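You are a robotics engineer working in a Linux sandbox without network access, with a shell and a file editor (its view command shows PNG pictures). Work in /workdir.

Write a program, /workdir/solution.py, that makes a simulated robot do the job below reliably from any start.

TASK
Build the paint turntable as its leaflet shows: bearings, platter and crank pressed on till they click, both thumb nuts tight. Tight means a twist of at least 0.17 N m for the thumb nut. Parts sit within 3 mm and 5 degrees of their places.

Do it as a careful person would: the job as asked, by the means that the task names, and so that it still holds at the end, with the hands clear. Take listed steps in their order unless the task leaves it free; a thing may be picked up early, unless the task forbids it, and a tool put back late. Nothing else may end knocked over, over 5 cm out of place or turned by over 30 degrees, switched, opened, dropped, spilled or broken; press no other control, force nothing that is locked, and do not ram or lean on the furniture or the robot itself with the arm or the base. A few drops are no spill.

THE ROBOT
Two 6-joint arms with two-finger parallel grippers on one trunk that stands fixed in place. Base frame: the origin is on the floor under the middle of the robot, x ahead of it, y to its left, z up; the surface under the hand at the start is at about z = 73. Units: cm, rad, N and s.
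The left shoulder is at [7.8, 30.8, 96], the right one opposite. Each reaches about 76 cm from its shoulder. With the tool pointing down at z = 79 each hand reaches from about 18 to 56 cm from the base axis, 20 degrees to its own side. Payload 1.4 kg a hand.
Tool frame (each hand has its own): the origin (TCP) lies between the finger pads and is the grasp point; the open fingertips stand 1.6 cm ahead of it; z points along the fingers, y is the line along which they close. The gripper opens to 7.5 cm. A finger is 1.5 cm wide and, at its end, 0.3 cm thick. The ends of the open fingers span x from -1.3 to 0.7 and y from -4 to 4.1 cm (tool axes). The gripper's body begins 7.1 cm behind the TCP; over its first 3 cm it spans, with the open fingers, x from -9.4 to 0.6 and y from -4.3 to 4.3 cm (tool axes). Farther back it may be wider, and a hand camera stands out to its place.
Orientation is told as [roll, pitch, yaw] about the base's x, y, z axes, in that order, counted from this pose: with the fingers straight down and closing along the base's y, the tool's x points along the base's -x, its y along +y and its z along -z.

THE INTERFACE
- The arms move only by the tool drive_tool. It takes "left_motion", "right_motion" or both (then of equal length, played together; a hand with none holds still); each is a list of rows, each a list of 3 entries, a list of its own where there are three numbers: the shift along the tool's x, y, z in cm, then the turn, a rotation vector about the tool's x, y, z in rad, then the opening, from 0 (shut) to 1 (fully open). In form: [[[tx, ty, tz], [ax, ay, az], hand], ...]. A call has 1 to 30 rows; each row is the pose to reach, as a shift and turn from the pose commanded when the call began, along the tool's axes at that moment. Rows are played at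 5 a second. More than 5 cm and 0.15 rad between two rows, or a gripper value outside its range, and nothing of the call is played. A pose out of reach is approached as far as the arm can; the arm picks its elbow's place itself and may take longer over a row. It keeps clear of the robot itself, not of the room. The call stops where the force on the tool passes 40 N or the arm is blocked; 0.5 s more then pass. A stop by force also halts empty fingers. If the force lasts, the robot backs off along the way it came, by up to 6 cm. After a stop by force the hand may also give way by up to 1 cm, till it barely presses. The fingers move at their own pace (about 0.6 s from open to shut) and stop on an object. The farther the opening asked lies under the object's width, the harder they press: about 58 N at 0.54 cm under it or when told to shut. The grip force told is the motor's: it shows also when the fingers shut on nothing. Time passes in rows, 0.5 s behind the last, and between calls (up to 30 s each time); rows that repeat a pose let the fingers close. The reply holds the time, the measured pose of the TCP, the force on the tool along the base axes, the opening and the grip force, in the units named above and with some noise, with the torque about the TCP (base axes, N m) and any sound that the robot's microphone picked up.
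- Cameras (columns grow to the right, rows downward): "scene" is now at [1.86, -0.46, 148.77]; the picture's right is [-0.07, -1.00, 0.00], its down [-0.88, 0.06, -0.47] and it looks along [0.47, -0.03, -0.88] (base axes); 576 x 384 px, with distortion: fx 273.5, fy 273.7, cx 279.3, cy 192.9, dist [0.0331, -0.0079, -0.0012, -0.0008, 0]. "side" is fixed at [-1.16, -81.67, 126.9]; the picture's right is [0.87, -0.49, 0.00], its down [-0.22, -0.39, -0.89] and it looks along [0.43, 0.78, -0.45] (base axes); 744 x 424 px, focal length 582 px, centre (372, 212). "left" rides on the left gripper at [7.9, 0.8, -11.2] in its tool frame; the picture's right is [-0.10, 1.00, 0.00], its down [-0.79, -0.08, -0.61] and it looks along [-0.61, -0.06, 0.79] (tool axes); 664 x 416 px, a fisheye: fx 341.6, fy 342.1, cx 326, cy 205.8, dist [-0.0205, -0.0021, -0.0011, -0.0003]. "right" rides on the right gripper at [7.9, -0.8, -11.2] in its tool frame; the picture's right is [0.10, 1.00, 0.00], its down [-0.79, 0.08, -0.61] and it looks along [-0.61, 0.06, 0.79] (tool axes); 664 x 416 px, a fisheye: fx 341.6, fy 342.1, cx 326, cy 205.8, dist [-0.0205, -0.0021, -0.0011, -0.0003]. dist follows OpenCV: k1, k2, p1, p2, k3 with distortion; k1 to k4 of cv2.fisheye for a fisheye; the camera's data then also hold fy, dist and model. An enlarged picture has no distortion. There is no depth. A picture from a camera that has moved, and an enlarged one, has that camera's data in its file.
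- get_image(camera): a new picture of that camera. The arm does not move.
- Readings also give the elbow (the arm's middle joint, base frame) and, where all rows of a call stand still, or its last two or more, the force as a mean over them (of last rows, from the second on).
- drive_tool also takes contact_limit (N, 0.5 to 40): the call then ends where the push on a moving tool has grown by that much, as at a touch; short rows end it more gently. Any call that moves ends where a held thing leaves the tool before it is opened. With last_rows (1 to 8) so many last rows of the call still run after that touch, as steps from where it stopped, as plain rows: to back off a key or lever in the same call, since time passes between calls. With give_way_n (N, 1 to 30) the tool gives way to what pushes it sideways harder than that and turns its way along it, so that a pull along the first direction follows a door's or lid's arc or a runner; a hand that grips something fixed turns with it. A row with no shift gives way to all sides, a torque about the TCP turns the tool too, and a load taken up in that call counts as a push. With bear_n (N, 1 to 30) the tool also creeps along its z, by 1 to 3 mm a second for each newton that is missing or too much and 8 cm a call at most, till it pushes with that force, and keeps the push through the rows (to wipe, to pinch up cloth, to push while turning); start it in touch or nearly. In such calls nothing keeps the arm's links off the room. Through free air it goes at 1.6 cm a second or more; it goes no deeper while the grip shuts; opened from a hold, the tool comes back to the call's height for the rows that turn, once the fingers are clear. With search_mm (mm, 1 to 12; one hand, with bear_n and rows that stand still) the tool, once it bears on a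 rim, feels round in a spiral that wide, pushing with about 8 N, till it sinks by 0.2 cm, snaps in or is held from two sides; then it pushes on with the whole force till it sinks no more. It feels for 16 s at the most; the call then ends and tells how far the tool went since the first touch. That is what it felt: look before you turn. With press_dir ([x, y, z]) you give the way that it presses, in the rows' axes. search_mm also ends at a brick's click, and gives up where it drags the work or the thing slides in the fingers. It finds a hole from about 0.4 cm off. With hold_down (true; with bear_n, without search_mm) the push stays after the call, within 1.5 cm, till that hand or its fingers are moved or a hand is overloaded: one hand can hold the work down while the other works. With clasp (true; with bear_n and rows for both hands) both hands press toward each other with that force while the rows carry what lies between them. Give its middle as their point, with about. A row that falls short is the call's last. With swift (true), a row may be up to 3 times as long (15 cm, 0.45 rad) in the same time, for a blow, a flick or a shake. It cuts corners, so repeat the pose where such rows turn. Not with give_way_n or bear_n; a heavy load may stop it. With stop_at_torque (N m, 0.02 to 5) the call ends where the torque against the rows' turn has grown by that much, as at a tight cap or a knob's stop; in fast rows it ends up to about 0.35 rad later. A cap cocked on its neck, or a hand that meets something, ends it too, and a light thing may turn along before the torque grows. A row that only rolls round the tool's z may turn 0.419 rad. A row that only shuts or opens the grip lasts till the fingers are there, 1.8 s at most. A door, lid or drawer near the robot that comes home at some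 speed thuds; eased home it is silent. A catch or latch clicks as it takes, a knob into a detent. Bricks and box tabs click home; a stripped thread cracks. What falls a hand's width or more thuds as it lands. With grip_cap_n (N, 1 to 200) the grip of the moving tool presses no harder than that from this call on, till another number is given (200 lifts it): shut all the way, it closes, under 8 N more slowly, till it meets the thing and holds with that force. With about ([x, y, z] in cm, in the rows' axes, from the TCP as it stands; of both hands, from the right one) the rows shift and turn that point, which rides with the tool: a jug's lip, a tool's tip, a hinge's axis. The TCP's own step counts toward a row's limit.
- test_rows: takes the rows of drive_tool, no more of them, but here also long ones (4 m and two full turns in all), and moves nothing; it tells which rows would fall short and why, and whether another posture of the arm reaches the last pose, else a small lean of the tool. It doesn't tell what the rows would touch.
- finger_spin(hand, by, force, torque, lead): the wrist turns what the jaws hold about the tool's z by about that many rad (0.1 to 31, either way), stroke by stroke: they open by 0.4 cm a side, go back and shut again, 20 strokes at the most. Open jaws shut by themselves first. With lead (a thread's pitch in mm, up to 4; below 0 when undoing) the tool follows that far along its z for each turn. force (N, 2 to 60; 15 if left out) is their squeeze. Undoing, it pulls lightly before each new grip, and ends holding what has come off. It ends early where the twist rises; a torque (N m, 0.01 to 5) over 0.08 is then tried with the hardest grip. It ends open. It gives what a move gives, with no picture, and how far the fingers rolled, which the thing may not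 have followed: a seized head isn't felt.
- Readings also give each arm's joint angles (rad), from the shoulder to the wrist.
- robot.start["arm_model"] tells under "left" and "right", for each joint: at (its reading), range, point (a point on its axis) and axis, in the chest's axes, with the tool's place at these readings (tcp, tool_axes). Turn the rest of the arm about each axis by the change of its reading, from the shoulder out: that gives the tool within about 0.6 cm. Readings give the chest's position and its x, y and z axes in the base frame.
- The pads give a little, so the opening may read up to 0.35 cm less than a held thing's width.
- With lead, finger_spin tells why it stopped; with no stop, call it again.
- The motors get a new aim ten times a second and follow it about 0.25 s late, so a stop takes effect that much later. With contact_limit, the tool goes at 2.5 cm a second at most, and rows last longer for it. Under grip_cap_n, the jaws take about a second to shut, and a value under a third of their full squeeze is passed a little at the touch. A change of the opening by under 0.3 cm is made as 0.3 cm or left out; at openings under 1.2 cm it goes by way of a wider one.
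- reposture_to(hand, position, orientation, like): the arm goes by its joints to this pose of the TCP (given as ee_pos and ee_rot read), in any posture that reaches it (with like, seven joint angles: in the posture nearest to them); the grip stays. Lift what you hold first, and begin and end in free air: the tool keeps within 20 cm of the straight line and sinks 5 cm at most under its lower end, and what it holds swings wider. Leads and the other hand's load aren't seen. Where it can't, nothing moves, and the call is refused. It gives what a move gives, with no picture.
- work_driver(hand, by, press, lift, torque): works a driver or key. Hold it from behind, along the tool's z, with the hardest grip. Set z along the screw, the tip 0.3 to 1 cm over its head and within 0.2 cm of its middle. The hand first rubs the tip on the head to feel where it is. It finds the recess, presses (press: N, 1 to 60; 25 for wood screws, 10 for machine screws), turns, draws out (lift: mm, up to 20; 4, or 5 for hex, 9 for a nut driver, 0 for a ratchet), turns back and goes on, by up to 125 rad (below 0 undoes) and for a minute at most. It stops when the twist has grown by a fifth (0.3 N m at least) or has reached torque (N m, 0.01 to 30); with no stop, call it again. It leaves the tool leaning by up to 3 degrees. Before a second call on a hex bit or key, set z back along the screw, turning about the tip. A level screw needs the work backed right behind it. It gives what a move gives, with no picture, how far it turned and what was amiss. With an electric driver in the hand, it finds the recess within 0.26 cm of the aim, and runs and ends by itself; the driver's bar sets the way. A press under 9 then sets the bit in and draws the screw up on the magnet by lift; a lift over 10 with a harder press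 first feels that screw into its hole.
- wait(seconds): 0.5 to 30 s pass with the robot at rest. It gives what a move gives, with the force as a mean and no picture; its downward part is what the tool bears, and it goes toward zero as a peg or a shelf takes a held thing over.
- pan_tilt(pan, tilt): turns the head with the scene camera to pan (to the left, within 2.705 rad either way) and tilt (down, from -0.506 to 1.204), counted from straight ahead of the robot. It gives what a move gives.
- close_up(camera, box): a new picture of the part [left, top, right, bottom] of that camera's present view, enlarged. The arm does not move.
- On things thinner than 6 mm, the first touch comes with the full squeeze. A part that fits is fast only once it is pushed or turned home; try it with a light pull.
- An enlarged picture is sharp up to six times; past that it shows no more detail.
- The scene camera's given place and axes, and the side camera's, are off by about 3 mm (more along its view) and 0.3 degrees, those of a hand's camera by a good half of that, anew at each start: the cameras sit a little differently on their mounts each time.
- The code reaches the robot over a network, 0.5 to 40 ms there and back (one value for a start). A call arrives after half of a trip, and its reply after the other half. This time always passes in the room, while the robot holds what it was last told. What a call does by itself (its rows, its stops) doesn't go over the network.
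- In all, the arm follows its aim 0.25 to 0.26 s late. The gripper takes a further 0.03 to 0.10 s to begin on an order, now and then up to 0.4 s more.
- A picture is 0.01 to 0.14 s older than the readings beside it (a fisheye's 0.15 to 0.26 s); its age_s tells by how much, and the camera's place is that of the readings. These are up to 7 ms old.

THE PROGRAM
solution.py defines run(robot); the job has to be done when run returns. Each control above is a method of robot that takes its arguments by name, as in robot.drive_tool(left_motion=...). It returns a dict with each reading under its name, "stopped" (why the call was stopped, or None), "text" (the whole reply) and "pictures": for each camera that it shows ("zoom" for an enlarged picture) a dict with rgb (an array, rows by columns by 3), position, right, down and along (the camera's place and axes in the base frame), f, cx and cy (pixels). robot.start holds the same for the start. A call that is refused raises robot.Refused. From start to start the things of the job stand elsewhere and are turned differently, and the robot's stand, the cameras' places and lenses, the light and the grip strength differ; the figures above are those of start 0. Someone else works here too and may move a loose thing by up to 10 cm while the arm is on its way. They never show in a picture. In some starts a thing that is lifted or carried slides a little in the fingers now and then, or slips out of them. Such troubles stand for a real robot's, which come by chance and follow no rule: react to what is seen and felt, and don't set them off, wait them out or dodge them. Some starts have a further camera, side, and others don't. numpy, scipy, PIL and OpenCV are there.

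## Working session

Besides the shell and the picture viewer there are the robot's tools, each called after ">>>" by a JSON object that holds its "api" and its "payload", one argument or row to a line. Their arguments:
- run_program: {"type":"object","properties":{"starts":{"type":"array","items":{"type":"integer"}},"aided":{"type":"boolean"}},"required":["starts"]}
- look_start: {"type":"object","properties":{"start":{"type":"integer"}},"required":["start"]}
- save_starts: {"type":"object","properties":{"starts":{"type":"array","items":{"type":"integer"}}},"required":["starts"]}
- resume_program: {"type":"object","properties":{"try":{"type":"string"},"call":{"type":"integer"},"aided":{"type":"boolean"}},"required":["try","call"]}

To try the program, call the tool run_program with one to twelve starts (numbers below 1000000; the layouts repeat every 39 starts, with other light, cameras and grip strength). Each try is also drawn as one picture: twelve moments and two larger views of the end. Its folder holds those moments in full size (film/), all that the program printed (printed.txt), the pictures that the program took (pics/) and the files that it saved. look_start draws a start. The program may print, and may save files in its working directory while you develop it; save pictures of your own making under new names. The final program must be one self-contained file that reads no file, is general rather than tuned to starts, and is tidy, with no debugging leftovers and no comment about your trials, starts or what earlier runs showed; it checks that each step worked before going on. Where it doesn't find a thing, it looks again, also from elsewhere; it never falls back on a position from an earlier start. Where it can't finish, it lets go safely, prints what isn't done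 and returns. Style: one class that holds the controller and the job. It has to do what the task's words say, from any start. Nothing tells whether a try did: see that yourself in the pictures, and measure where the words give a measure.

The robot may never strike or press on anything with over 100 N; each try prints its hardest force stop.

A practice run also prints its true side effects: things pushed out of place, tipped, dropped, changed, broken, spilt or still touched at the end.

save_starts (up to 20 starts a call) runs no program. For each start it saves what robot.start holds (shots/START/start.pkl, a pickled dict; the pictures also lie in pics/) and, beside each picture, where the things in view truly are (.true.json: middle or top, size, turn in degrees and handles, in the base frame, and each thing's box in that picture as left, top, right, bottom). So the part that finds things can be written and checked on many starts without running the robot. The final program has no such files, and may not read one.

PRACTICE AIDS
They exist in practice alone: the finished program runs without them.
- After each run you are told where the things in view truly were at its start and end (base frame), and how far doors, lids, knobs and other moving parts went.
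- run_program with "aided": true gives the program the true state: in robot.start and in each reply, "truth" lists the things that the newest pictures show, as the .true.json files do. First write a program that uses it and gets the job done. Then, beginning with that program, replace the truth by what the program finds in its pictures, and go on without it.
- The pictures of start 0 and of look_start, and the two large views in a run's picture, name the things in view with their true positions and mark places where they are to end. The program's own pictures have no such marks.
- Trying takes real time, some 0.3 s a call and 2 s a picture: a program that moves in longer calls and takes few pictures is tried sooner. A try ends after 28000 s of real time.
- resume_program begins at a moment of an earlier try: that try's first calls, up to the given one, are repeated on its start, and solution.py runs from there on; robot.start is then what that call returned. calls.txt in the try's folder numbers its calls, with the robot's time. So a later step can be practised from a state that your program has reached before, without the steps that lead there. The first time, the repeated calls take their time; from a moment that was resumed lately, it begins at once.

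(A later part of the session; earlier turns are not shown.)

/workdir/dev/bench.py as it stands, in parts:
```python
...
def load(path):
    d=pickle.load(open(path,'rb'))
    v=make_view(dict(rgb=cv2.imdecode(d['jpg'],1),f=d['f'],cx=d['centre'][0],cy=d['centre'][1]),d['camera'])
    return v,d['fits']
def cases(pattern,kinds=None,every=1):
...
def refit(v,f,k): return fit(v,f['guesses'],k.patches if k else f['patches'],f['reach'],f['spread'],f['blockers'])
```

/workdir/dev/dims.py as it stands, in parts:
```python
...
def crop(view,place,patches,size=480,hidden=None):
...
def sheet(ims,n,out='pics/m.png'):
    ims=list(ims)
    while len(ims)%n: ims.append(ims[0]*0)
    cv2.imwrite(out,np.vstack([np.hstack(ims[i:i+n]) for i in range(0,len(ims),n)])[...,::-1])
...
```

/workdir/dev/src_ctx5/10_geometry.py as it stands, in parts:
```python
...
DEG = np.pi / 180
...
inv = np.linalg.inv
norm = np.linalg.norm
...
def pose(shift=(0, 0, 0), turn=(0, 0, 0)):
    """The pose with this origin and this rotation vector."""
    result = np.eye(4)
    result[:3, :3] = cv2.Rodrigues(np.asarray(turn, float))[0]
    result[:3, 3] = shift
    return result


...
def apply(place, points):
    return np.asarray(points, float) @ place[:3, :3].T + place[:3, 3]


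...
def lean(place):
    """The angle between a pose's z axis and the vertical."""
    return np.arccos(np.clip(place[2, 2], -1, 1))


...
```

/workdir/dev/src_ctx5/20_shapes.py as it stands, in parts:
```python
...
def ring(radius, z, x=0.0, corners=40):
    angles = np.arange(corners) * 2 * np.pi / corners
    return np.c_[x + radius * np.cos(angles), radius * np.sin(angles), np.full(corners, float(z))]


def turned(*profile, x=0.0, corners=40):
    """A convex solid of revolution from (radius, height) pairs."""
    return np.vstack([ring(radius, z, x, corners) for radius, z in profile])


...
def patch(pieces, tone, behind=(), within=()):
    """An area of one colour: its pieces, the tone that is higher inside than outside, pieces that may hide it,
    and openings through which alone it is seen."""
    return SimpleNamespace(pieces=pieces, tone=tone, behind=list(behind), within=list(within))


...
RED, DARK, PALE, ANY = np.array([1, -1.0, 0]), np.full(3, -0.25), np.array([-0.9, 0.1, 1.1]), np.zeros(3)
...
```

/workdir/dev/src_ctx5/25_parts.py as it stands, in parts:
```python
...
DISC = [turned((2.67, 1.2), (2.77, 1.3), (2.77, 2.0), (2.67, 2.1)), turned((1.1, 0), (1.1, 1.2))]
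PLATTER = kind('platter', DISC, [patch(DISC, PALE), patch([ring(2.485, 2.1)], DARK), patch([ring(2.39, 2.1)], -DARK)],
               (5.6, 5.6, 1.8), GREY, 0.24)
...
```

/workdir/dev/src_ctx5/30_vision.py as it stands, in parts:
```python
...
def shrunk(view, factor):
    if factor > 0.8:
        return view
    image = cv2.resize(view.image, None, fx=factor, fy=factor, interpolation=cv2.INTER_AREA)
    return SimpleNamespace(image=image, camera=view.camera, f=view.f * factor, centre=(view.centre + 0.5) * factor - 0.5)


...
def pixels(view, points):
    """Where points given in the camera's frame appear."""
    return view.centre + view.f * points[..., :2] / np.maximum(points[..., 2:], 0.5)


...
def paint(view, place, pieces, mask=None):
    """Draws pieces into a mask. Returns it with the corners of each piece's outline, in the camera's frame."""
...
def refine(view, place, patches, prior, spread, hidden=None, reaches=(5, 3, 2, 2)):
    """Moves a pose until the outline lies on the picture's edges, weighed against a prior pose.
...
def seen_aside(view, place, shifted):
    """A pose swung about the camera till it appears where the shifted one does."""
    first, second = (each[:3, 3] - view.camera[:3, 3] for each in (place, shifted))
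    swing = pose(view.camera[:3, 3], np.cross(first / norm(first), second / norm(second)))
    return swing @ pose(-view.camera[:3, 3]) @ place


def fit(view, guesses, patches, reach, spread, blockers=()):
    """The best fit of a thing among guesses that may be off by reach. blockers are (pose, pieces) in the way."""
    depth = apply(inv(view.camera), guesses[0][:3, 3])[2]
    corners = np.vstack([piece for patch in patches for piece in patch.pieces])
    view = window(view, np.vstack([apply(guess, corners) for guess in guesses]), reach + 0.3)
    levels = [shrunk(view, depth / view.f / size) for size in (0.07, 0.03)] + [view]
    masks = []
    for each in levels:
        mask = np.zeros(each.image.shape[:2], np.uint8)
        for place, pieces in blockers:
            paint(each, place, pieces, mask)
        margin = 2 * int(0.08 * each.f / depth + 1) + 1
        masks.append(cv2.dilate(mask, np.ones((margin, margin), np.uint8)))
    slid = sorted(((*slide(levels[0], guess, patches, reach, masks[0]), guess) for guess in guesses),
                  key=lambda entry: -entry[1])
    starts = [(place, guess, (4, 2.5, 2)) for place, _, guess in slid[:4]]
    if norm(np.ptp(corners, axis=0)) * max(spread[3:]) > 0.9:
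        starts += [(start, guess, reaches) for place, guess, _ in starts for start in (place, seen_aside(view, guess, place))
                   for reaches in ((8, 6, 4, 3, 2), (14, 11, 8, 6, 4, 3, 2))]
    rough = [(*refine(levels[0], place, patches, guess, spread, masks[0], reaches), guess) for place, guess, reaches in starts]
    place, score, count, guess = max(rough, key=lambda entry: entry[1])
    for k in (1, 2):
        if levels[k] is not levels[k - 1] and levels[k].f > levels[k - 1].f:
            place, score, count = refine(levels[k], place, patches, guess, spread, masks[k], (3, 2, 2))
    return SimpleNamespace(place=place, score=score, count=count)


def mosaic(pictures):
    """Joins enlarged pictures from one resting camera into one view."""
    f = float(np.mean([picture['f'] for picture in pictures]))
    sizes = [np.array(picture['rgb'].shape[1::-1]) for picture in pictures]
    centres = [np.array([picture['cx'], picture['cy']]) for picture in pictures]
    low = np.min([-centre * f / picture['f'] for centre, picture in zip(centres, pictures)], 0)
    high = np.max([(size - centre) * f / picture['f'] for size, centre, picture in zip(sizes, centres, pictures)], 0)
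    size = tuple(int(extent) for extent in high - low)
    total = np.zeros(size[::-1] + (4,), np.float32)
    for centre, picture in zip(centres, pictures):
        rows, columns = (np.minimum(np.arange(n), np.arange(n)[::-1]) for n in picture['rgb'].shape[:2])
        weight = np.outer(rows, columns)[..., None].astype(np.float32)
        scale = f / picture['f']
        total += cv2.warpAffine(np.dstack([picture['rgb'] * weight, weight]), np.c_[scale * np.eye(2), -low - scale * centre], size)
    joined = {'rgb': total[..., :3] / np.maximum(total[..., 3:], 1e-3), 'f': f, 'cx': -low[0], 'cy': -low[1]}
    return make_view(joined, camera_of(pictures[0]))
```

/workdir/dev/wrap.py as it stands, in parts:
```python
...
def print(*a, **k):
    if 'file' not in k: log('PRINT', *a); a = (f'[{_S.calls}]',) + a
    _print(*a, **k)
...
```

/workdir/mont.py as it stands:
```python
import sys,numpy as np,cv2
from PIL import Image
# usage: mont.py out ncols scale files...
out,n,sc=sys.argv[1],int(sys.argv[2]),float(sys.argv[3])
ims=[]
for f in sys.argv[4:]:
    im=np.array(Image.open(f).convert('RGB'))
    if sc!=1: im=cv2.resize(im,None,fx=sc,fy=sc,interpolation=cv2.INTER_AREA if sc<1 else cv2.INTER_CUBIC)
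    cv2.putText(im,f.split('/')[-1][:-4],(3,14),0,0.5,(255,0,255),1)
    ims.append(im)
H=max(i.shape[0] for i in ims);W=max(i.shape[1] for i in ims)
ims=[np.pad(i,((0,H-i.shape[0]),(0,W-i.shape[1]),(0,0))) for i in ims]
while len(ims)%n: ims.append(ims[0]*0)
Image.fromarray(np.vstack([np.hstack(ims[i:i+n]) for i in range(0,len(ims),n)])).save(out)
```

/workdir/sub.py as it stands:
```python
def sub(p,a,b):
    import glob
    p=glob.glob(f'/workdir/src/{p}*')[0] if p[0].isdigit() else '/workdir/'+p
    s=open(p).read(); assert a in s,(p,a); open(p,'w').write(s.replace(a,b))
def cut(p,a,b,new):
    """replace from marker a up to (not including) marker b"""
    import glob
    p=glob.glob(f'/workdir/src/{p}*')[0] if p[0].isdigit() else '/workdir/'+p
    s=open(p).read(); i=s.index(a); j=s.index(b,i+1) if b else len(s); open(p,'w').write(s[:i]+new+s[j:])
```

```bash
cd /workdir && cat dev/wrap.py dev/x5.py dev/bench.py dev/t21.py; cat lg.sh dev/nuts.sh; cat dev/stat.py; ls runs | tail -8
```

```text
# ======================= dev wrapper =======================
import pickle, os, sys, time, traceback, functools
np.set_printoptions(precision=2, suppress=True, linewidth=200)
_LOG = open('log.txt', 'w'); _S = SimpleNamespace(calls=0, clock=0, depth=0, b=None, pic=0, view=None, truth=None)
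def log(*a): print(f'[{_S.calls:4d} {_S.clock:6.1f}] ' + ' ' * _S.depth + ' '.join(str(x) for x in a), file=_LOG, flush=True)
class _Robot:
    def __init__(s, r): s.r = r; s.start = r.start; s.Refused = r.Refused
    def __getattr__(s, n):
        f = getattr(s.r, n)
        def g(**k):
            _S.calls += 1; rep = f(**k); _S.clock = rep.get('clock', _S.clock)
            if rep.get('truth'): _S.truth = rep['truth']
            if n != 'close_up':
                extra = [l for l in rep['text'].split('\n') if l.strip() and not l.startswith(('left_', 'right_', 'clock', 'chest', 'head', 'right joints allow', 'left joints allow'))]
                if rep.get('stopped') or extra or n not in ('drive_tool', 'wait'): log('  >', n, rep.get('stopped'), ' / '.join(extra)[:400])
            return rep
        return g
def _gam(im): return (255 * (np.clip(im, 0, 255) / 255) ** .8).astype(np.uint8)
_fit = fit
def fit(view, guesses, patches, reach, spread, blockers=()):
    m = _fit(view, guesses, patches, reach, spread, blockers)
    if hasattr(view, 'n'):
        d = twist(inv(guesses[0]) @ m.place)
        log(f'fit pic{view.n} score {m.score:.2f} n {m.count} d(mm) {d[:3]*10} (deg) {d[3:]/DEG} at {m.place[:3,3]} lean {lean(m.place)/DEG:.1f}')
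        mask = np.zeros(view.image.shape[:2], np.uint8)
        for pl, pc in blockers: paint(view, pl, pc, mask)
        for p in pixels(view, outline(view, m.place, patches, mask)[0]):
            cv2.circle(view.drawn, tuple(np.round(p * 16).astype(int)), 10, (255, 0, 255), -1, cv2.LINE_AA, 4)
        cv2.imwrite(f'v{view.n:03d}.jpg', view.drawn[..., ::-1])
        view.fits.append(dict(guesses=guesses, reach=reach, spread=spread, blockers=blockers, patches=patches, place=m.place, score=m.score))
        pickle.dump(dict(jpg=view.jpg, camera=view.camera, f=view.f, centre=view.centre, fits=view.fits), open(f'v{view.n:03d}.pkl', 'wb'))
    return m
_look = Builder.look
def _look2(self, arm, point, radius):
    raw = {}; cu = self.robot.close_up
    class R:
        def close_up(s, **k): r = cu(**k); raw['p'] = r['pictures']['zoom']; return r
        def wait(s, **k): return keep.wait(**k)
    keep = self.robot; self.robot = R()
    try: v = _look(self, arm, point, radius)
    finally: self.robot = keep
    v.n = _S.calls; v.drawn = _gam(v.image); v.fits = []; v.jpg = cv2.imencode('.jpg', raw['p']['rgb'], [1, 97])[1]
    cv2.imwrite(f'v{v.n:03d}.jpg', v.drawn[..., ::-1])
    return v
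Builder.look = _look2
def _short(x):
    if isinstance(x, SimpleNamespace) and hasattr(x, 'width') and hasattr(x, 'cost'): return '%s %s c%.1f w%.1f tilt%.0f at %s lean %.0f' % (x.arm.name, x.part.kind.name, x.cost, x.width, np.arccos(-x.tool[2, 2]) / DEG, x.part.place[:3, 3], lean(x.part.place) / DEG)
    if isinstance(x, SimpleNamespace) and hasattr(x, 'holds'): return '%s c%.1f n%d tilt%.0f' % (x.arm.name, x.cost, len(x.holds), np.arccos(-x.holds[0][2, 2]) / DEG)
    if isinstance(x, SimpleNamespace): return getattr(x, 'name', None) or getattr(getattr(x, 'kind', None), 'name', None) or 'ns'
    if callable(x): return 'f'
    if isinstance(x, np.ndarray): return str(x[:3, 3]) if x.shape == (4, 4) else str(x) if x.size < 8 else 'arr'
    if isinstance(x, (list, tuple)): return '[' + ','.join(_short(y) for y in x[:3]) + ']'
    return f'{x:.2f}' if isinstance(x, float) else str(x)[:30]
def _trace(name):
    f = getattr(Builder, name)
    def g(self, *a, **k):
        head = name + '(' + ', '.join(_short(x) for x in a if name not in ('observe', 'sink', 'push', 'push_home') or not isinstance(x, np.ndarray)) + ')'; leaf = name in LEAF; c0 = _S.calls
        if not leaf: log(head)
        _S.depth += 1
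        try: r = f(self, *a, **k)
        except Exception as e:
            log('!!', name, type(e).__name__, e) if not getattr(e, 'told', 0) else None; e.told = 1; raise
        finally: _S.depth -= 1
        tail = ''
        if a and hasattr(a[0], 'read'):
            arm = a[0]; t = self.tool_of(arm)
            tail = (f"tcp {t[:3,3]} " if name in ('glide', 'travel', 'wiggle', 'anchor') else '') + f"w {arm.width} F {self.reply[arm.name+'_wrist_force']}"
            if name == 'twist_on': tail += f' tip {apply(t, [0, 0, 1.6]) - a[1]}'
            if name == 'glide': e = twist(inv(a[1]) @ t); tail += f' err(mm) {(t-a[1])[:3,3]*10} deg {e[3:]/DEG}'
            if name == 'nudge': tail += f' pulses {_S.calls-c0} d(mm) {(apply(t,a[1])-a[2])*10} brk {arm.breakaway[3:]/DEG}'
            if name == 'travel': tail += f' q {arm.read/DEG} miss {(arm.read-a[1])/DEG}'
            if name == 'calibrate': tail = f'offset {arm.offset/DEG} mount {arm.mount[:3,3]} origin {arm.origin} base {self.base.place[:3,3]} {heading(self.base.place)/DEG:.1f} fr {arm.friction/DEG} sag {arm.sag/DEG}'
            if arm.held and self.base and name in ('lower', 'line_up', 'observe', 'sink', 'push'):
                base = r[0] if name in ('line_up', 'observe') else getattr(_S, 'base', self.base.place); _S.base = base
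                l = inv(base) @ t @ arm.grip; tail += f' part {l[:3,3]} lean {lean(l)/DEG:.1f} hd {heading(l)/DEG:.1f}'
        if name == 'inspect': tail = f'seat {a[1].part.seat[2,3]:.2f} base {r[:3,3]} {heading(r)/DEG:.1f} w {a[0].width}'; r0, r = r, None
        if name in ('survey', 'collect'): tail = 'missing ' + ','.join(k.name for k in self.missing()) + (f' base {self.base.place[:3,3]} {heading(self.base.place)/DEG:.1f}' if name == 'survey' else '')
        if name == 'carry_out': checkpoint(self)
        if leaf or name in TAIL: log(head if leaf else '=' + name, '' if r is None or name in ('observe', 'line_up') else '-> ' + _short(r), tail)
        return r0 if name == 'inspect' else r
    setattr(Builder, name, g)
LEAF = {'glide', 'nudge', 'travel', 'lower', 'push', 'sink', 'observe', 'plan_strokes', 'twist_on', 'wiggle', 'inspect', 'plan_put_down', 'anchor'}
TAIL = {'calibrate', 'survey', 'collect'}
QUIET = set('take_readings tool_of speeds_of play paced follow path_through obstacles heights pushing look assembly set_base check_hold look_at_work see_grip see_base see_part rise scene_view loose fitted relax settle parked park hover own_fingers missing view_from_above nearly_seated seating_costs plan put_down_poses stroke persist build prepare'.split())
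_print = print
def print(*a, **k):
    if 'file' not in k: log('PRINT', *a); a = (f'[{_S.calls}]',) + a
    _print(*a, **k)
for _n in list(vars(Builder)):
    if not _n.startswith('_') and _n not in QUIET and callable(getattr(Builder, _n)): _trace(_n)
_KINDS = {k.name: k for k in KIT}
class _P(pickle.Pickler):
    def persistent_id(s, o): return o.name if any(o is k for k in KIT) else None
class _U(pickle.Unpickler):
    def persistent_load(s, n): return _KINDS[n]
def checkpoint(b):
    d = {k: v for k, v in vars(b).items() if k != 'robot'}
    d['lenses'] = {n: dict(p, rgb=np.zeros(p['rgb'].shape[:2] + (0,), np.uint8)) for n, p in d['lenses'].items()}
    _P(open(f'ck{_S.calls:04d}.pkl', 'wb')).dump(d); log('CHECKPOINT', _S.calls)
def restore(robot, path):
    b = Builder.__new__(Builder); vars(b).update(_U(open(path, 'rb')).load()); b.robot = _Robot(robot); _S.calls = int(path[-8:-4]); return b
def truth(b, name, arm=None):
    r = b.robot.get_image(camera=(arm or b.arms[0]).name)
    for t in r.get('truth') or []:
        if name in t['name']: log('TRUTH', {k: v for k, v in t.items() if k not in ('box', 'size')})
def where(b, arm, base, tag=''):
    t = b.tool_of(arm); l = inv(base) @ t
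    log(tag, 'tip', apply(l, [0, 0, 1.6]), 'lean', round(180 - lean(l) / DEG, 1), 'F', b.reply[arm.name + '_wrist_force'], 'T', b.reply[arm.name + '_wrist_torque'], 'w', arm.width, 'aim-read', (arm.aim - arm.read) / DEG)
def side(b, point, r=4.0, cam='side'):
    p = b.lenses[cam]; c = apply(inv(camera_of(p)), point); u = np.array([p['cx'], p['cy']]) + p['f'] * c[:2] / c[2]; h = r * p['f'] / c[2]
    z = b.robot.close_up(camera=cam, box=[int(u[0] - 1.5 * h), int(u[1] - h), int(u[0] + 1.5 * h), int(u[1] + h)])['pictures']['zoom']
    cv2.imwrite(f's{_S.calls:03d}.jpg', _gam(z['rgb'])[..., ::-1])
def check(b, arm, base, step):
    v = b.look_at_work(arm); keep = arm.grip.copy(), b.base.place.copy()
    b.see_grip(arm, v, 0.2); base = b.see_base(arm, v, base, 0.4, [0.1, 0.1, 0.1, 0.005, 0.005, 0.005])
    l = inv(base) @ b.tool_of(arm) @ arm.grip; d = l[:3, 3] - [step.seat[0, 3], 0, 0]; ray = (inv(base) @ v.camera)[:3, 3] - l[:3, 3]; ray /= norm(ray)
    log('CHECK', step.kind.name, 'off(mm)', d * 10, 'lean', round(lean(l) / DEG, 1), 'hd', round(heading(l) / DEG, 1), 'ray', ray, 'F', b.reply[arm.name + '_wrist_force'])
    return base
def tour(b, arm, targets, radius=9, dist=19, poses=((0, 0), (-0.9, 0.2), (0.9, 0.2), (0, 0.5), (-1.6, 0), (1.6, 0))):
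    """views for measuring: pickles (jpg, camera, f, centre, tool, width)"""
    out = []; ob = b.obstacles(); ray = np.array([-np.sin(0.3), 0, np.cos(0.3)])
    for c in targets:
        br = np.arctan2(*(c - arm.points[0])[1::-1])
        for sw, tilt in poses:
            for d in (dist, dist + 3, dist + 6, dist + 10):
                t = tool_pose(c, br + sw, tilt) @ pose(-arm.mount[:3, 3] - d * ray); q, room = solve_joints(arm, t, offset=arm.offset); di, h = gaps(ob, t[None], hand_points(7.5))
                if room[0] > .08 and di.min() > 1.5 and h.min() > 4 and platform_gaps(arm, q, hand_points(7.5))[0] > 0.2:
                    b.travel(arm, q[0], 7.5); v = b.look(arm, c, radius)
                    out.append(dict(jpg=v.jpg, camera=v.camera, f=v.f, centre=v.centre, tool=b.tool_of(arm), width=arm.width, target=c)); break
    pickle.dump(dict(views=out, base=b.base.place, parts=[(p.kind.name, p.place, p.seat) for p in b.parts]), open('tour.pkl', 'wb'))
def run(robot):
    t0 = time.time()
    try: Builder(_Robot(robot)).build()
    except Exception: log(traceback.format_exc()); raise
    finally: log('real', round(time.time() - t0), 'cpu', round(time.process_time()), 'rss', __import__('resource').getrusage(0).ru_maxrss // 1000)
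exec(open('/workdir/dev/load.py').read())
KINDS={k.name:k for k in KIT}
def kind_of(f):
    p=f['patches'][0].pieces[0]
    for k in KIT:
        q=k.patches[0].pieces
        if k is not BASE and len(q)==len(f['patches'][0].pieces) and q[0].shape==p.shape and np.allclose(q[0],p,atol=.03): return k
    n=sum(len(x.pieces) for x in f['patches'])
    if p.shape==DISC[0].shape and abs(p[:,2].max()-2.1)<.01: return PLATTER
    return None
def load(path):
    d=pickle.load(open(path,'rb'))
    v=make_view(dict(rgb=cv2.imdecode(d['jpg'],1),f=d['f'],cx=d['centre'][0],cy=d['centre'][1]),d['camera'])
    return v,d['fits']
def cases(pattern,kinds=None,every=1):
    n=0
    for path in sorted(glob.glob('/workdir/runs/'+pattern+'/v*.pkl')):
        d=pickle.load(open(path,'rb'))
        for i,f in enumerate(d['fits']):
            k=kind_of(f); name=k.name if k else 'base' if len(f['patches'])>1 else 'fingers'
            if kinds and name not in kinds: continue
            n+=1
            if n%every: continue
            yield path[14:-4].replace('_start','.').replace('/v',':'),load(path)[0],f,k,name
def refit(v,f,k): return fit(v,f['guesses'],k.patches if k else f['patches'],f['reach'],f['spread'],f['blockers'])
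exec(open('/workdir/dev/bench.py').read())
import collections
S=collections.defaultdict(list)
for path in sorted(glob.glob('/workdir/runs/03[56]*/v*.pkl')):
    for f in pickle.load(open(path,'rb'))['fits']:
        k=kind_of(f); name=k.name if k else 'base' if len(f['patches'])>1 else 'fingers'
        if name=='base' and any(p.pieces[0].shape==(8,3) and np.ptp(p.pieces[0][:,0])>21 and np.ptp(p.pieces[0][:,2])>.5 for p in f['patches']): name='base+cover'
        S[name,f['reach']].append(f['score'])
for k in sorted(S): print(k,len(S[k]),np.percentile(S[k],[0,2,10,50,90]))
#!/bin/sh
# lg.sh [run dir or ''] [extra exclude pattern] [from call] [to call]
R=${1:-$(ls -d /workdir/runs/* | tail -1)}
grep -v "glide(\|travel(\|nudge(\|fit pic.*score 0\.[4-9]\|let_go\|get_image\|line_up(r\|line_up(l\|${2:-zzzz}" $R/log.txt | awk -v a=${3:-0} -v b=${4:-99999} '{n=substr($0,2,4)+0; if(n>=a&&n<=b) print}' | sed 's/  */ /g; s/\[ /[/g' | cut -c1-170
#!/bin/sh
# compact nut record of a run
awk '/screw_down\(/{printf "\n"} /plan_strokes/{printf "%s | ", substr($0,index($0,"->"))} /inspect\(.*thumb nut.*seat/{match($0,/seat [0-9.]+/); printf "%s ", substr($0,RSTART+5,4); h=$(NF-2)} /twist_on/{match($0,/-> [-0-9.]+/); printf "(%s) ", substr($0,RSTART+3,RLENGTH-3)} /tighten\(/{printf "T[%s] ", h}' $1/log.txt; echo
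import re,sys,numpy as np
for r in sys.argv[1:]:
    L=open(r+'/log.txt').read().split('\n'); out=[]; cur=None
    for l in L:
        m=re.match(r'\[\s*(\d+)\s+([\d.]+)\]\s*(.*)',l)
        if not m: continue
        c,t,x=int(m[1]),float(m[2]),m[3]
        if x.startswith('carry_out('): cur=dict(n=x[10:12],c=c,obs=0,wig=0,ent=0,mins=9,st=0,low=0,push=''); out.append(cur)
        if not cur: continue
        cur['e']=c
        cur['obs']+=x.startswith('observe'); cur['wig']+=x.startswith('wiggle'); cur['ent']+=x.startswith('line_up'); cur['st']+=x.startswith('put_down')
        if x.startswith('push('): cur['push']=re.search(r', (\d+)\)',x)[1]
        if x.startswith('pick('): cur['n']=cur['n'][:2]+x[5].upper()+re.search(r'tilt(\d+)',x)[1]
        if x.startswith('PRINT Set'): cur['n']+='!'
    print(r[5:],' '.join(f"{o['n']}@{o['c']}"+(f"o{o['obs']}" if o['obs']>5 else '')+('e%d'%o['ent'] if o['ent']>1 else '')+('w%d'%o['wig'] if o['wig'] else '')+('S'*o['st'])+('p'+o['push'] if o['push'] else '') for o in out), L[-2][L[-2].find('real'):] if 'real' in L[-2] else '')
036_start0
036_start1
036_start2
036_start21
036_start26
036_start4
036_start5
037_start1
```

```bash
cd /workdir && cat dev/load.py && python mont.py pics/m.png 4 0.55 runs/036_start2/v874.jpg runs/036_start2/v902.jpg runs/036_start5/v963.jpg runs/036_start5/v1263.jpg runs/036_start4/v1309.jpg runs/036_start0/v498.jpg runs/036_start21/v327.jpg runs/036_start26/v329.jpg
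```

```text
import glob,pickle,time,sys,os
for _f in sorted(glob.glob('/workdir/src/*.py')): exec(compile(open(_f).read(),_f,'exec')) if os.path.basename(_f)<'50' else None
exec(compile(''.join(open(_f).read() for _f in sorted(glob.glob('/workdir/src/[5-9]*.py'))),'cls','exec'))
sys.path.insert(0,'/workdir')
from summ2 import things_of
np.set_printoptions(precision=2,suppress=True,linewidth=170)
def dec(p):
    p=dict(p); p['rgb']=cv2.imdecode(p['png'],1); return p
def rec_of(s): return pickle.load(open(sorted(glob.glob(f'/workdir/runs/01[5-9]_start{s}/rec.pkl'))[-1],'rb'))
def gam(im): return (255*(np.clip(im,0,255)/255)**.8).astype(np.uint8)
def dots(im,u,col=(255,0,255),r=10):
    for p in u:
        if np.abs(p).max()<5000: cv2.circle(im,tuple(np.round(p*16).astype(int)),r,col,-1,cv2.LINE_AA,4)
    return im
def crop(view,place,patches,size=360,hidden=None,text='',grow=1.3):
    u=pixels(view,outline(view,place,patches)[0])
    if len(u)==0: u=np.array([[0,0],view.image.shape[1::-1]])
    c=(u.min(0)+u.max(0))/2; s=(u.max(0)-u.min(0)).max()*grow+10; sc=size/s
    M=np.array([[sc,0,size/2-c[0]*sc],[0,sc,size/2-c[1]*sc]])
    im=cv2.warpAffine(gam(view.image),M,(size,size),flags=cv2.INTER_CUBIC)
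    u=pixels(view,outline(view,place,patches,hidden)[0]); dots(im,u*sc+M[:,2],r=8)
    for i,t in enumerate(text.split('\n')): cv2.putText(im,t,(3,13+14*i),0,.42,(0,0,0),3);cv2.putText(im,t,(3,13+14*i),0,.42,(255,255,0),1)
    return im
def sheet(ims,n,out='/workdir/pics/m.png'):
    ims=list(ims); H=max(i.shape[0] for i in ims);W=max(i.shape[1] for i in ims)
    ims=[np.pad(i,((0,H-i.shape[0]),(0,W-i.shape[1]),(0,0))) for i in ims]
    while len(ims)%n: ims.append(ims[0]*0)
    cv2.imwrite(out,np.vstack([np.hstack(ims[i:i+n]) for i in range(0,len(ims),n)])[...,::-1])
```

View /workdir/pics/m.png

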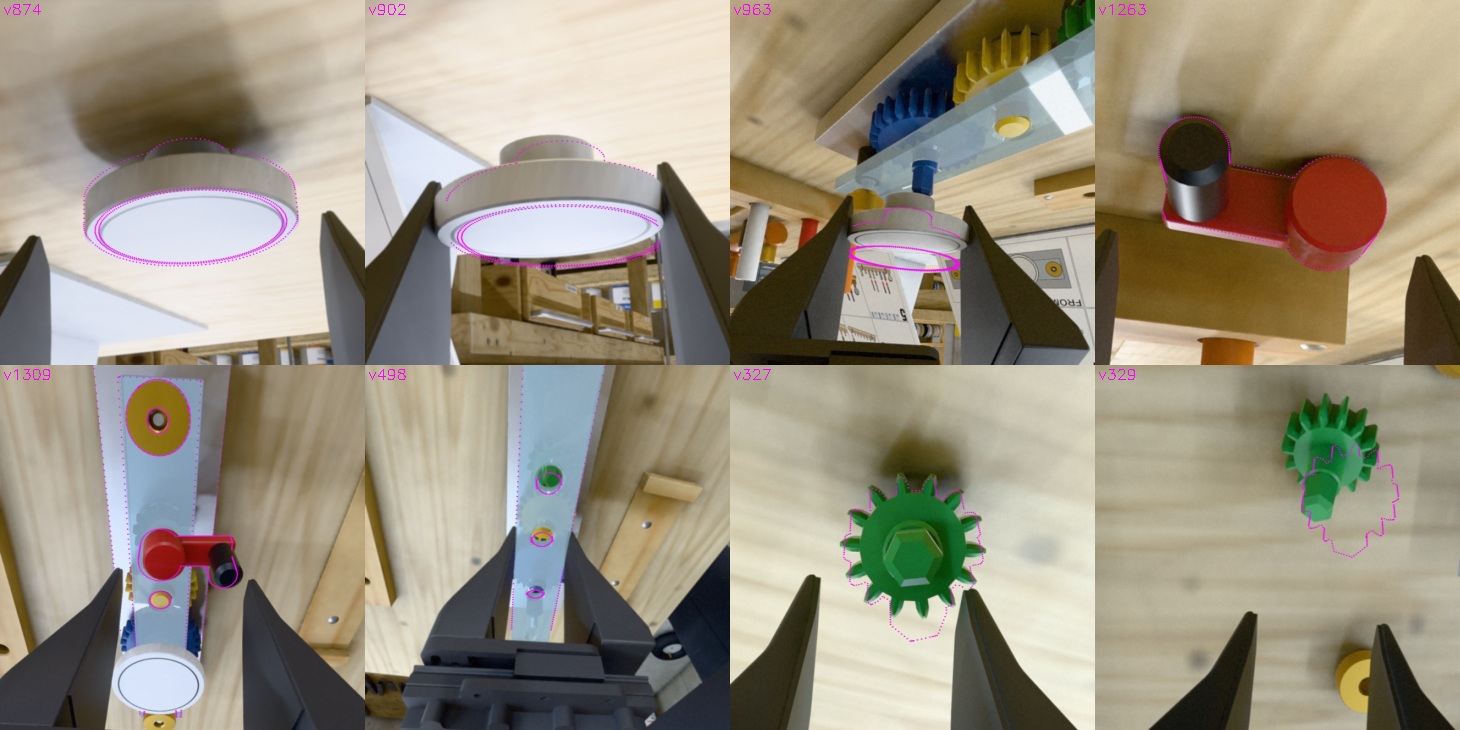

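```bash
cd /workdir && cat dev/dims.py | head -50; cat > dev/t22.py <<'E'
exec(open('/workdir/dev/bench.py').read())
name=sys.argv[1]; ims=[]
C=list(cases(sys.argv[2],[name],int(sys.argv[3])))
for tag,v,f,k,n in C[:20]:
    m=refit(v,f,k)
    ims.append(crop(v,m.place,k.patches,300,text=f"{tag} r{f['reach']}\n{f['score']:.2f}->{m.score:.2f} lean {lean(m.place)/DEG:.1f}"))
print(len(C)); sheet(ims,5)
E
python dev/t22.py crank '03[56]*' 3
```

```text
# parametric shapes for measuring
def ring(r,z,x=0,y=0,n=40):
    a=np.arange(n)*2*np.pi/n; k=1+(np.pi/n)**2/3 if n>8 else 1
    return np.c_[x+k*r*np.cos(a),y+k*r*np.sin(a),np.full(n,float(z))]
def turned(*profile,**kw): return np.vstack([ring(r,z,**kw) for r,z in profile])
def block(xs,ys,zs): return np.array([[x,y,z] for x in xs for y in ys for z in zs],float)
def patch(pieces,tone,behind=()): return SimpleNamespace(pieces=pieces,tone=np.array(tone,float),behind=list(behind))
BLUE=np.array([-1,0,1.]);GREEN=np.array([-.5,1,-.5]);YELLOW=np.array([.5,.5,-1]);RED=np.array([1,-1.,0]);DARK=-np.ones(3)/4;PALE=np.array([-.9,.1,1.1]);ANY=np.zeros(3)
def gear(n,tone,H,ra=.2,rr=.25,z0=.7,z1=1.7,zs=3.3,rs=.6,hx=.58,hc=.15,hh=.2,hy=0,w=.12,c=.12,cr=.08,stub=.49):
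    r=n*.1
    tooth=np.array([[x,s*y,z] for s in(1,-1) for x,y,z in[(r-rr-.02,w*.9,z0+c),(r-rr-.02,w*.9,z1-c),(r-.02,w,z0+c),(r-.02,w,z1-c),(r+ra,.03,z0+c),(r+ra,.03,z1-c),(r+ra-cr,.015,z0),(r+ra-cr,.015,z1),(r-rr-.02,.025,z0),(r-rr-.02,.025,z1)]])
    P=[turned((r-rr,z0),(r-rr,z1)),turned((stub-.1,0),(stub,.1),(stub,z0))]+[apply(spin(2*np.pi*k/n),tooth) for k in range(n)]
    if H>4: P+=[turned((rs,z1),(rs,zs)),apply(spin(hy),turned((hx,zs),(hx,H-hh),(hx-hc,H),n=6))]
    else: P+=[turned((rs,z1),(rs,H-hh),(rs-hc,H))]
    return [patch(P,tone)]
def show(view,place,patches,im=None,sc=1,hidden=None,col=(255,0,255)):
    if im is None: im=cv2.resize((255*(view.image/255)**.75).astype(np.uint8),None,fx=sc,fy=sc,interpolation=cv2.INTER_CUBIC)
    for u in pixels(view,outline(view,place,patches,hidden)[0]):
        cv2.circle(im,tuple(np.round(((u+.5)*sc-.5)*16).astype(int)),10,col,-1,cv2.LINE_AA,4)
    return im
def crop(view,place,patches,size=480,hidden=None):
    u=pixels(view,outline(view,place,patches)[0])
    if len(u)==0: return np.zeros((size,size,3),np.uint8)
    c=(u.min(0)+u.max(0))/2; s=(u.max(0)-u.min(0)).max()*1.25+10; sc=size/s
    M=np.array([[sc,0,size/2-c[0]*sc],[0,sc,size/2-c[1]*sc]])
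    im=cv2.warpAffine((255*(view.image/255)**.75).astype(np.uint8),M,(size,size),flags=cv2.INTER_CUBIC)
    for p in pixels(view,outline(view,place,patches,hidden)[0]):
        cv2.circle(im,tuple(np.round((M@np.r_[p,1])*16).astype(int)),10,(255,0,255),-1,cv2.LINE_AA,4)
    return im
def sheet(ims,n,out='pics/m.png'):
    ims=list(ims)
    while len(ims)%n: ims.append(ims[0]*0)
    cv2.imwrite(out,np.vstack([np.hstack(ims[i:i+n]) for i in range(0,len(ims),n)])[...,::-1])
def tune(make,par,steps,items,rounds=3,spread=(1,1,1,.1,.1,.3),verbose=True):
    # items: [view, place, extra(dict)] ; joint linear least squares on shape parameters by coordinate descent on score
    def total(par,upd=False):
        s=0
        for it in items:
            pl,sc,n=refine(it[0],it[1],make(par,it[2]),it[1],spread,reaches=(4,2))
            s+=sc
            if upd: it[1]=pl
        return s/len(items)
    best=total(par,True)
    for r in range(rounds):
        for k,d in steps.items():
            d=d/2**r
            for sg in(1,-1):
                moved=False
                while True:
                    p=dict(par); 
50
```

View /workdir/pics/m.png

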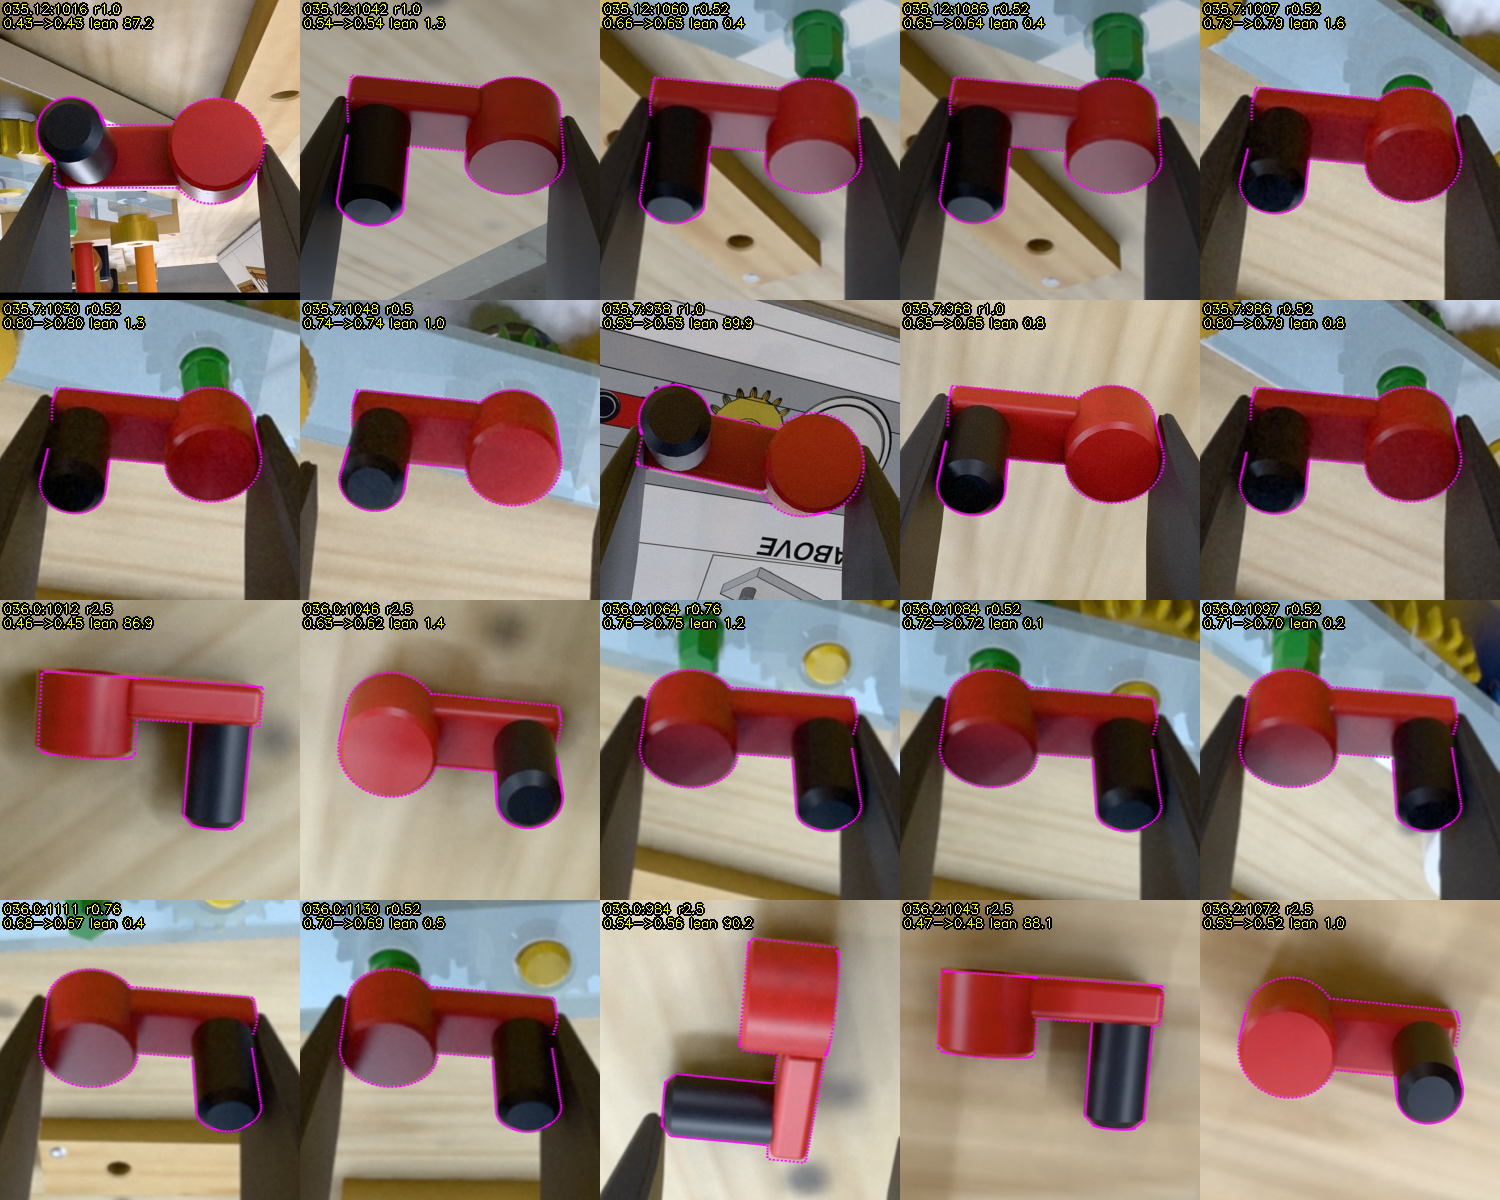

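```bash
cd /workdir && cp -r src dev/src_ctx6 && python - <<'E'
from sub import *
cut('30',"    levels = [shrunk(view, depth / view.f / size)","    masks = []","    levels = [shrunk(view, depth / view.f / size) for size in (0.07, 0.035, 0.018)]\n")
cut('30',"    starts = [(place, guess, (4, 2.5, 2))","def mosaic",'''    starts = [(place, guess, (4, 2.5, 2)) for place, _, guess in slid[:4]]
    if norm(np.ptp(corners, axis=0)) * max(spread[3:]) > 0.9:
        starts += [(start, guess, reaches) for place, guess, _ in starts for start in (place, seen_aside(view, guess, place))
                   for reaches in ((8, 6, 4, 3, 2), (14, 11, 8, 6, 4, 3, 2))]
    starts.append((guesses[0], guesses[0], (4, 2.5, 2)))
    found = [(*refine(levels[0], place, patches, guess, spread, masks[0], reaches), guess) for place, guess, reaches in starts]
    for k in (1, 2):
        if levels[k].f > levels[k - 1].f:
            found = [(*refine(levels[k], place, patches, guess, spread, masks[k], (3, 2, 2)), guess)
                     for place, _, _, guess in distinct(found, corners)[:5 - 2 * k]]
    place, score, count, _ = max(found, key=lambda entry: entry[1])
    return SimpleNamespace(place=place, score=score, count=count)


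''')
sub('30',"def fit(view,",'''def distinct(found, corners):
    """Fits from the best down, without those that repeat a better one or score under half of the best."""
    found, kept = sorted(found, key=lambda entry: -entry[1]), []
    for entry in found:
        if entry[1] >= found[0][1] / 2 and all(np.abs(apply(entry[0] - other[0], corners)).max() > 0.05 for other in kept):
            kept.append(entry)
    return kept


def fit(view,''')
sub('25',"[patch(DISC, PALE), patch([ring(2.485, 2.1)], DARK), patch([ring(2.39, 2.1)], -DARK)]","[patch(DISC, ANY), patch([ring(2.67, 2.1)], PALE), patch([ring(2.485, 2.1)], DARK), patch([ring(2.39, 2.1)], -DARK)]")
E
cat > dev/t22.py <<'E'
exec(open('/workdir/dev/bench.py').read())
name=sys.argv[1]; ims=[]
R=[]
t0=time.time()
for tag,v,f,k,n in cases(sys.argv[2],[name],int(sys.argv[3])):
    m=refit(v,f,k); pat=k.patches if k else f['patches']
    d=norm(apply(m.place,k.middle if k else [0,0,0])-apply(f['place'],k.middle if k else [0,0,0]))
    R.append((m.score,f['score'],d,crop(v,m.place,pat,300,text=f"{tag} r{f['reach']}\n{f['score']:.2f}->{m.score:.2f} lean {lean(m.place)/DEG:.1f} d{d*10:.1f}")))
a=np.array([r[:3] for r in R]); print(name,len(R),'new',np.percentile(a[:,0],[0,2,10,50,90]),'old',np.percentile(a[:,1],[0,2,10,50,90]),'d mm',10*np.percentile(a[:,2],[50,90,98,100]),'t',(time.time()-t0)/len(R))
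R.sort(key=lambda r:r[0]); Q=sorted(R[10:],key=lambda r:-r[2])
sheet([r[3] for r in R[:10]+Q[:5]],5)
E
python dev/t22.py platter '03[56]*' 1
```

```text
platter 142 new [0.15 0.21 0.3  0.46 0.49] old [0.09 0.2  0.37 0.59 0.63] d mm [0.03 0.75 2.37 7.44] t 0.08066556655185324
```

View /workdir/pics/m.png

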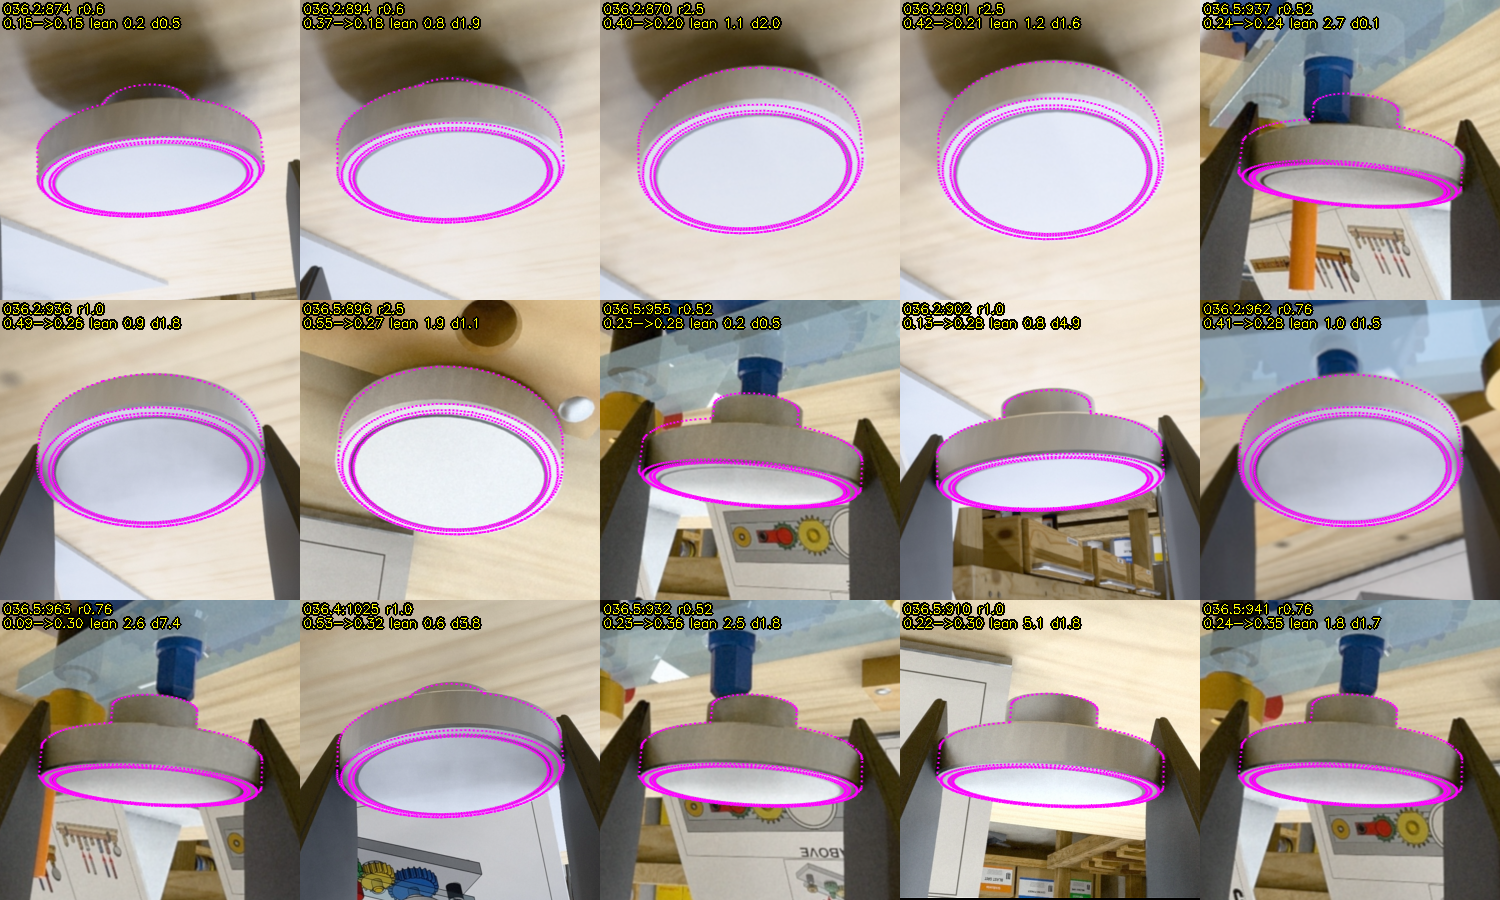

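```bash
cd /workdir && cat > dev/t23.py <<'E'
exec(open('/workdir/dev/bench.py').read())
lid=[turned((2.77,2.0),(2.67,2.1))]
line=[patch([ring(2.485, 2.1)], DARK), patch([ring(2.39, 2.1)], -DARK)]
V={'A':[patch(DISC,PALE)]+line,
 'B':[patch(DISC,ANY),patch(lid,PALE)]+line,
 'C':[patch(DISC,ANY),patch(lid,PALE-DARK)]+line,
 'D':[patch(DISC,PALE),patch(lid,PALE-DARK)]+line,
 'E':[patch(DISC,ANY),patch(lid,ANY)]+line,
}
rng=np.random.default_rng(0); res={k:[] for k in V}; ims=[]
for tag,v,f,k,n in cases('03[56]*',['platter'],1):
    ray=apply(inv(f['place']),v.camera[:3,3]); el=np.degrees(np.arcsin(ray[2]/norm(ray)))
    if f['score']>.55 and rng.random()>.25: continue
    M={n:fit(v,f['guesses'],p,f['reach'],f['spread'],f['blockers']) for n,p in V.items()}
    w=shrunk(v,norm(ray)/v.f/.018); mask=np.zeros(w.image.shape[:2],np.uint8)
    for pl,pc in f['blockers']: paint(w,pl,pc,mask)
    st=[m.place for m in M.values()]+[f['place']]; st+=[pose(rng.normal(0,.08,3))@s for s in st]
    ref=max((refine(w,s,V['E'],f['guesses'][0],f['spread'],mask,(6,4,3,2,2)) for s in st),key=lambda r:r[1])
    row=''
    for n,m in M.items():
        d=norm(pixels(w,apply(inv(w.camera)@m.place,k.corners[::5]*[0,0,1]))-pixels(w,apply(inv(w.camera)@ref[0],k.corners[::5]*[0,0,1])),axis=1).max()*norm(ray)/w.f*10
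        res[n].append((d,m.score)); row+=f' {n} {d:.1f}/{m.score:.2f}'
    if max(res[n][-1][0] for n in V)>.7: print(tag,f['reach'],'el %.0f ref %.2f'%(el,ref[1]),row); ims.append(crop(v,ref[0],V['E'],300,text=tag))
for n in V: a=np.array(res[n]); print(n,'bad',(a[:,0]>.7).sum(),'of',len(a),np.percentile(a[:,1],[0,10,50]))
sheet(ims[:15],5)
E
python dev/t23.py
```

```text
035.7:764 0.6 el 70 ref 0.48  A 0.0/0.60 B 0.0/0.46 C 0.8/0.35 D 0.8/0.34 E 0.0/0.48
035.7:883 2.5 el 68 ref 0.54  A 0.1/0.63 B 0.0/0.52 C 1.0/0.43 D 1.0/0.42 E 1.0/0.43
036.2:1038 0.5 el 45 ref 0.39  A 0.0/0.50 B 0.7/0.37 C 0.7/0.38 D 0.7/0.38 E 0.7/0.38
036.2:874 0.6 el 30 ref 0.24  A 1.1/0.15 B 0.0/0.24 C 0.3/0.18 D 0.3/0.16 E 0.2/0.19
036.2:891 2.5 el 41 ref 0.33  A 0.0/0.42 B 0.7/0.26 C 0.7/0.27 D 0.7/0.27 E 0.7/0.27
036.2:902 1.0 el 25 ref 0.34  A 0.9/0.19 B 0.9/0.28 C 1.0/0.23 D 0.7/0.26 E 0.9/0.33
036.2:925 2.5 el 53 ref 0.41  A 0.0/0.52 B 0.9/0.30 C 0.9/0.31 D 0.9/0.31 E 0.0/0.41
036.4:1025 1.0 el 31 ref 0.44  A 0.0/0.53 B 0.3/0.35 C 0.4/0.36 D 0.0/0.41 E 1.2/0.29
036.5:910 1.0 el 20 ref 0.37  A 1.1/0.21 B 0.8/0.25 C 0.9/0.32 D 0.9/0.23 E 0.8/0.28
036.5:913 0.76 el 19 ref 0.38  A 0.8/0.30 B 0.9/0.31 C 0.8/0.32 D 1.0/0.30 E 0.7/0.34
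036.5:919 0.52 el 19 ref 0.38  A 1.4/0.27 B 1.0/0.30 C 1.0/0.30 D 0.4/0.28 E 1.1/0.36
036.5:923 0.52 el 19 ref 0.36  A 1.4/0.27 B 1.1/0.30 C 1.1/0.30 D 0.8/0.26 E 1.2/0.36
036.5:932 0.52 el 20 ref 0.36  A 1.3/0.24 B 0.1/0.32 C 0.1/0.33 D 0.8/0.27 E 0.2/0.38
036.5:937 0.52 el 20 ref 0.34  A 0.7/0.23 B 0.5/0.29 C 0.8/0.25 D 0.8/0.23 E 0.1/0.35
036.5:941 0.76 el 20 ref 0.39  A 2.0/0.24 B 2.2/0.29 C 0.5/0.33 D 0.4/0.24 E 2.2/0.34
036.5:955 0.52 el 21 ref 0.37  A 1.8/0.23 B 0.1/0.32 C 1.9/0.28 D 2.1/0.23 E 1.8/0.30
036.5:959 0.52 el 20 ref 0.31  A 0.9/0.21 B 0.7/0.27 C 0.7/0.29 D 0.8/0.24 E 0.7/0.30
036.5:963 0.76 el 19 ref 0.37  A 2.0/0.24 B 0.0/0.31 C 0.1/0.31 D 1.0/0.28 E 0.0/0.38
036.5:986 2.5 el 68 ref 0.53  A 0.1/0.63 B 1.1/0.41 C 1.0/0.42 D 1.0/0.41 E 1.1/0.43
A bad 12 of 82 [0.15 0.24 0.5 ]
B bad 9 of 82 [0.24 0.29 0.41]
C bad 13 of 82 [0.18 0.29 0.41]
D bad 14 of 82 [0.16 0.26 0.41]
E bad 11 of 82 [0.19 0.33 0.42]
```

```bash
cd /workdir && cat > dev/t24.py <<'E'
exec(open('/workdir/dev/bench.py').read())
lid=[turned((2.77,2.0),(2.67,2.1))]
line=[patch([ring(2.485, 2.1)], DARK), patch([ring(2.39, 2.1)], -DARK)]
E=[patch(DISC,ANY),patch(lid,ANY)]+line
ims=[]
for p in ('036_start2/v902','036_start5/v910','036_start2/v874'):
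    v,F=load('/workdir/runs/'+p+'.pkl'); f=F[0]
    m=fit(v,f['guesses'],E,f['reach'],f['spread'],f['blockers'])
    a=crop(v,m.place,[patch(DISC,ANY)],740,grow=1.1,hidden=np.ones(v.image.shape[:2],np.uint8))[170:-170]
    b=crop(v,m.place,E,740,grow=1.1)[170:-170]
    ims+=[a,b]
sheet(ims,2)
E
python dev/t24.py
```

```text
(no output)
```

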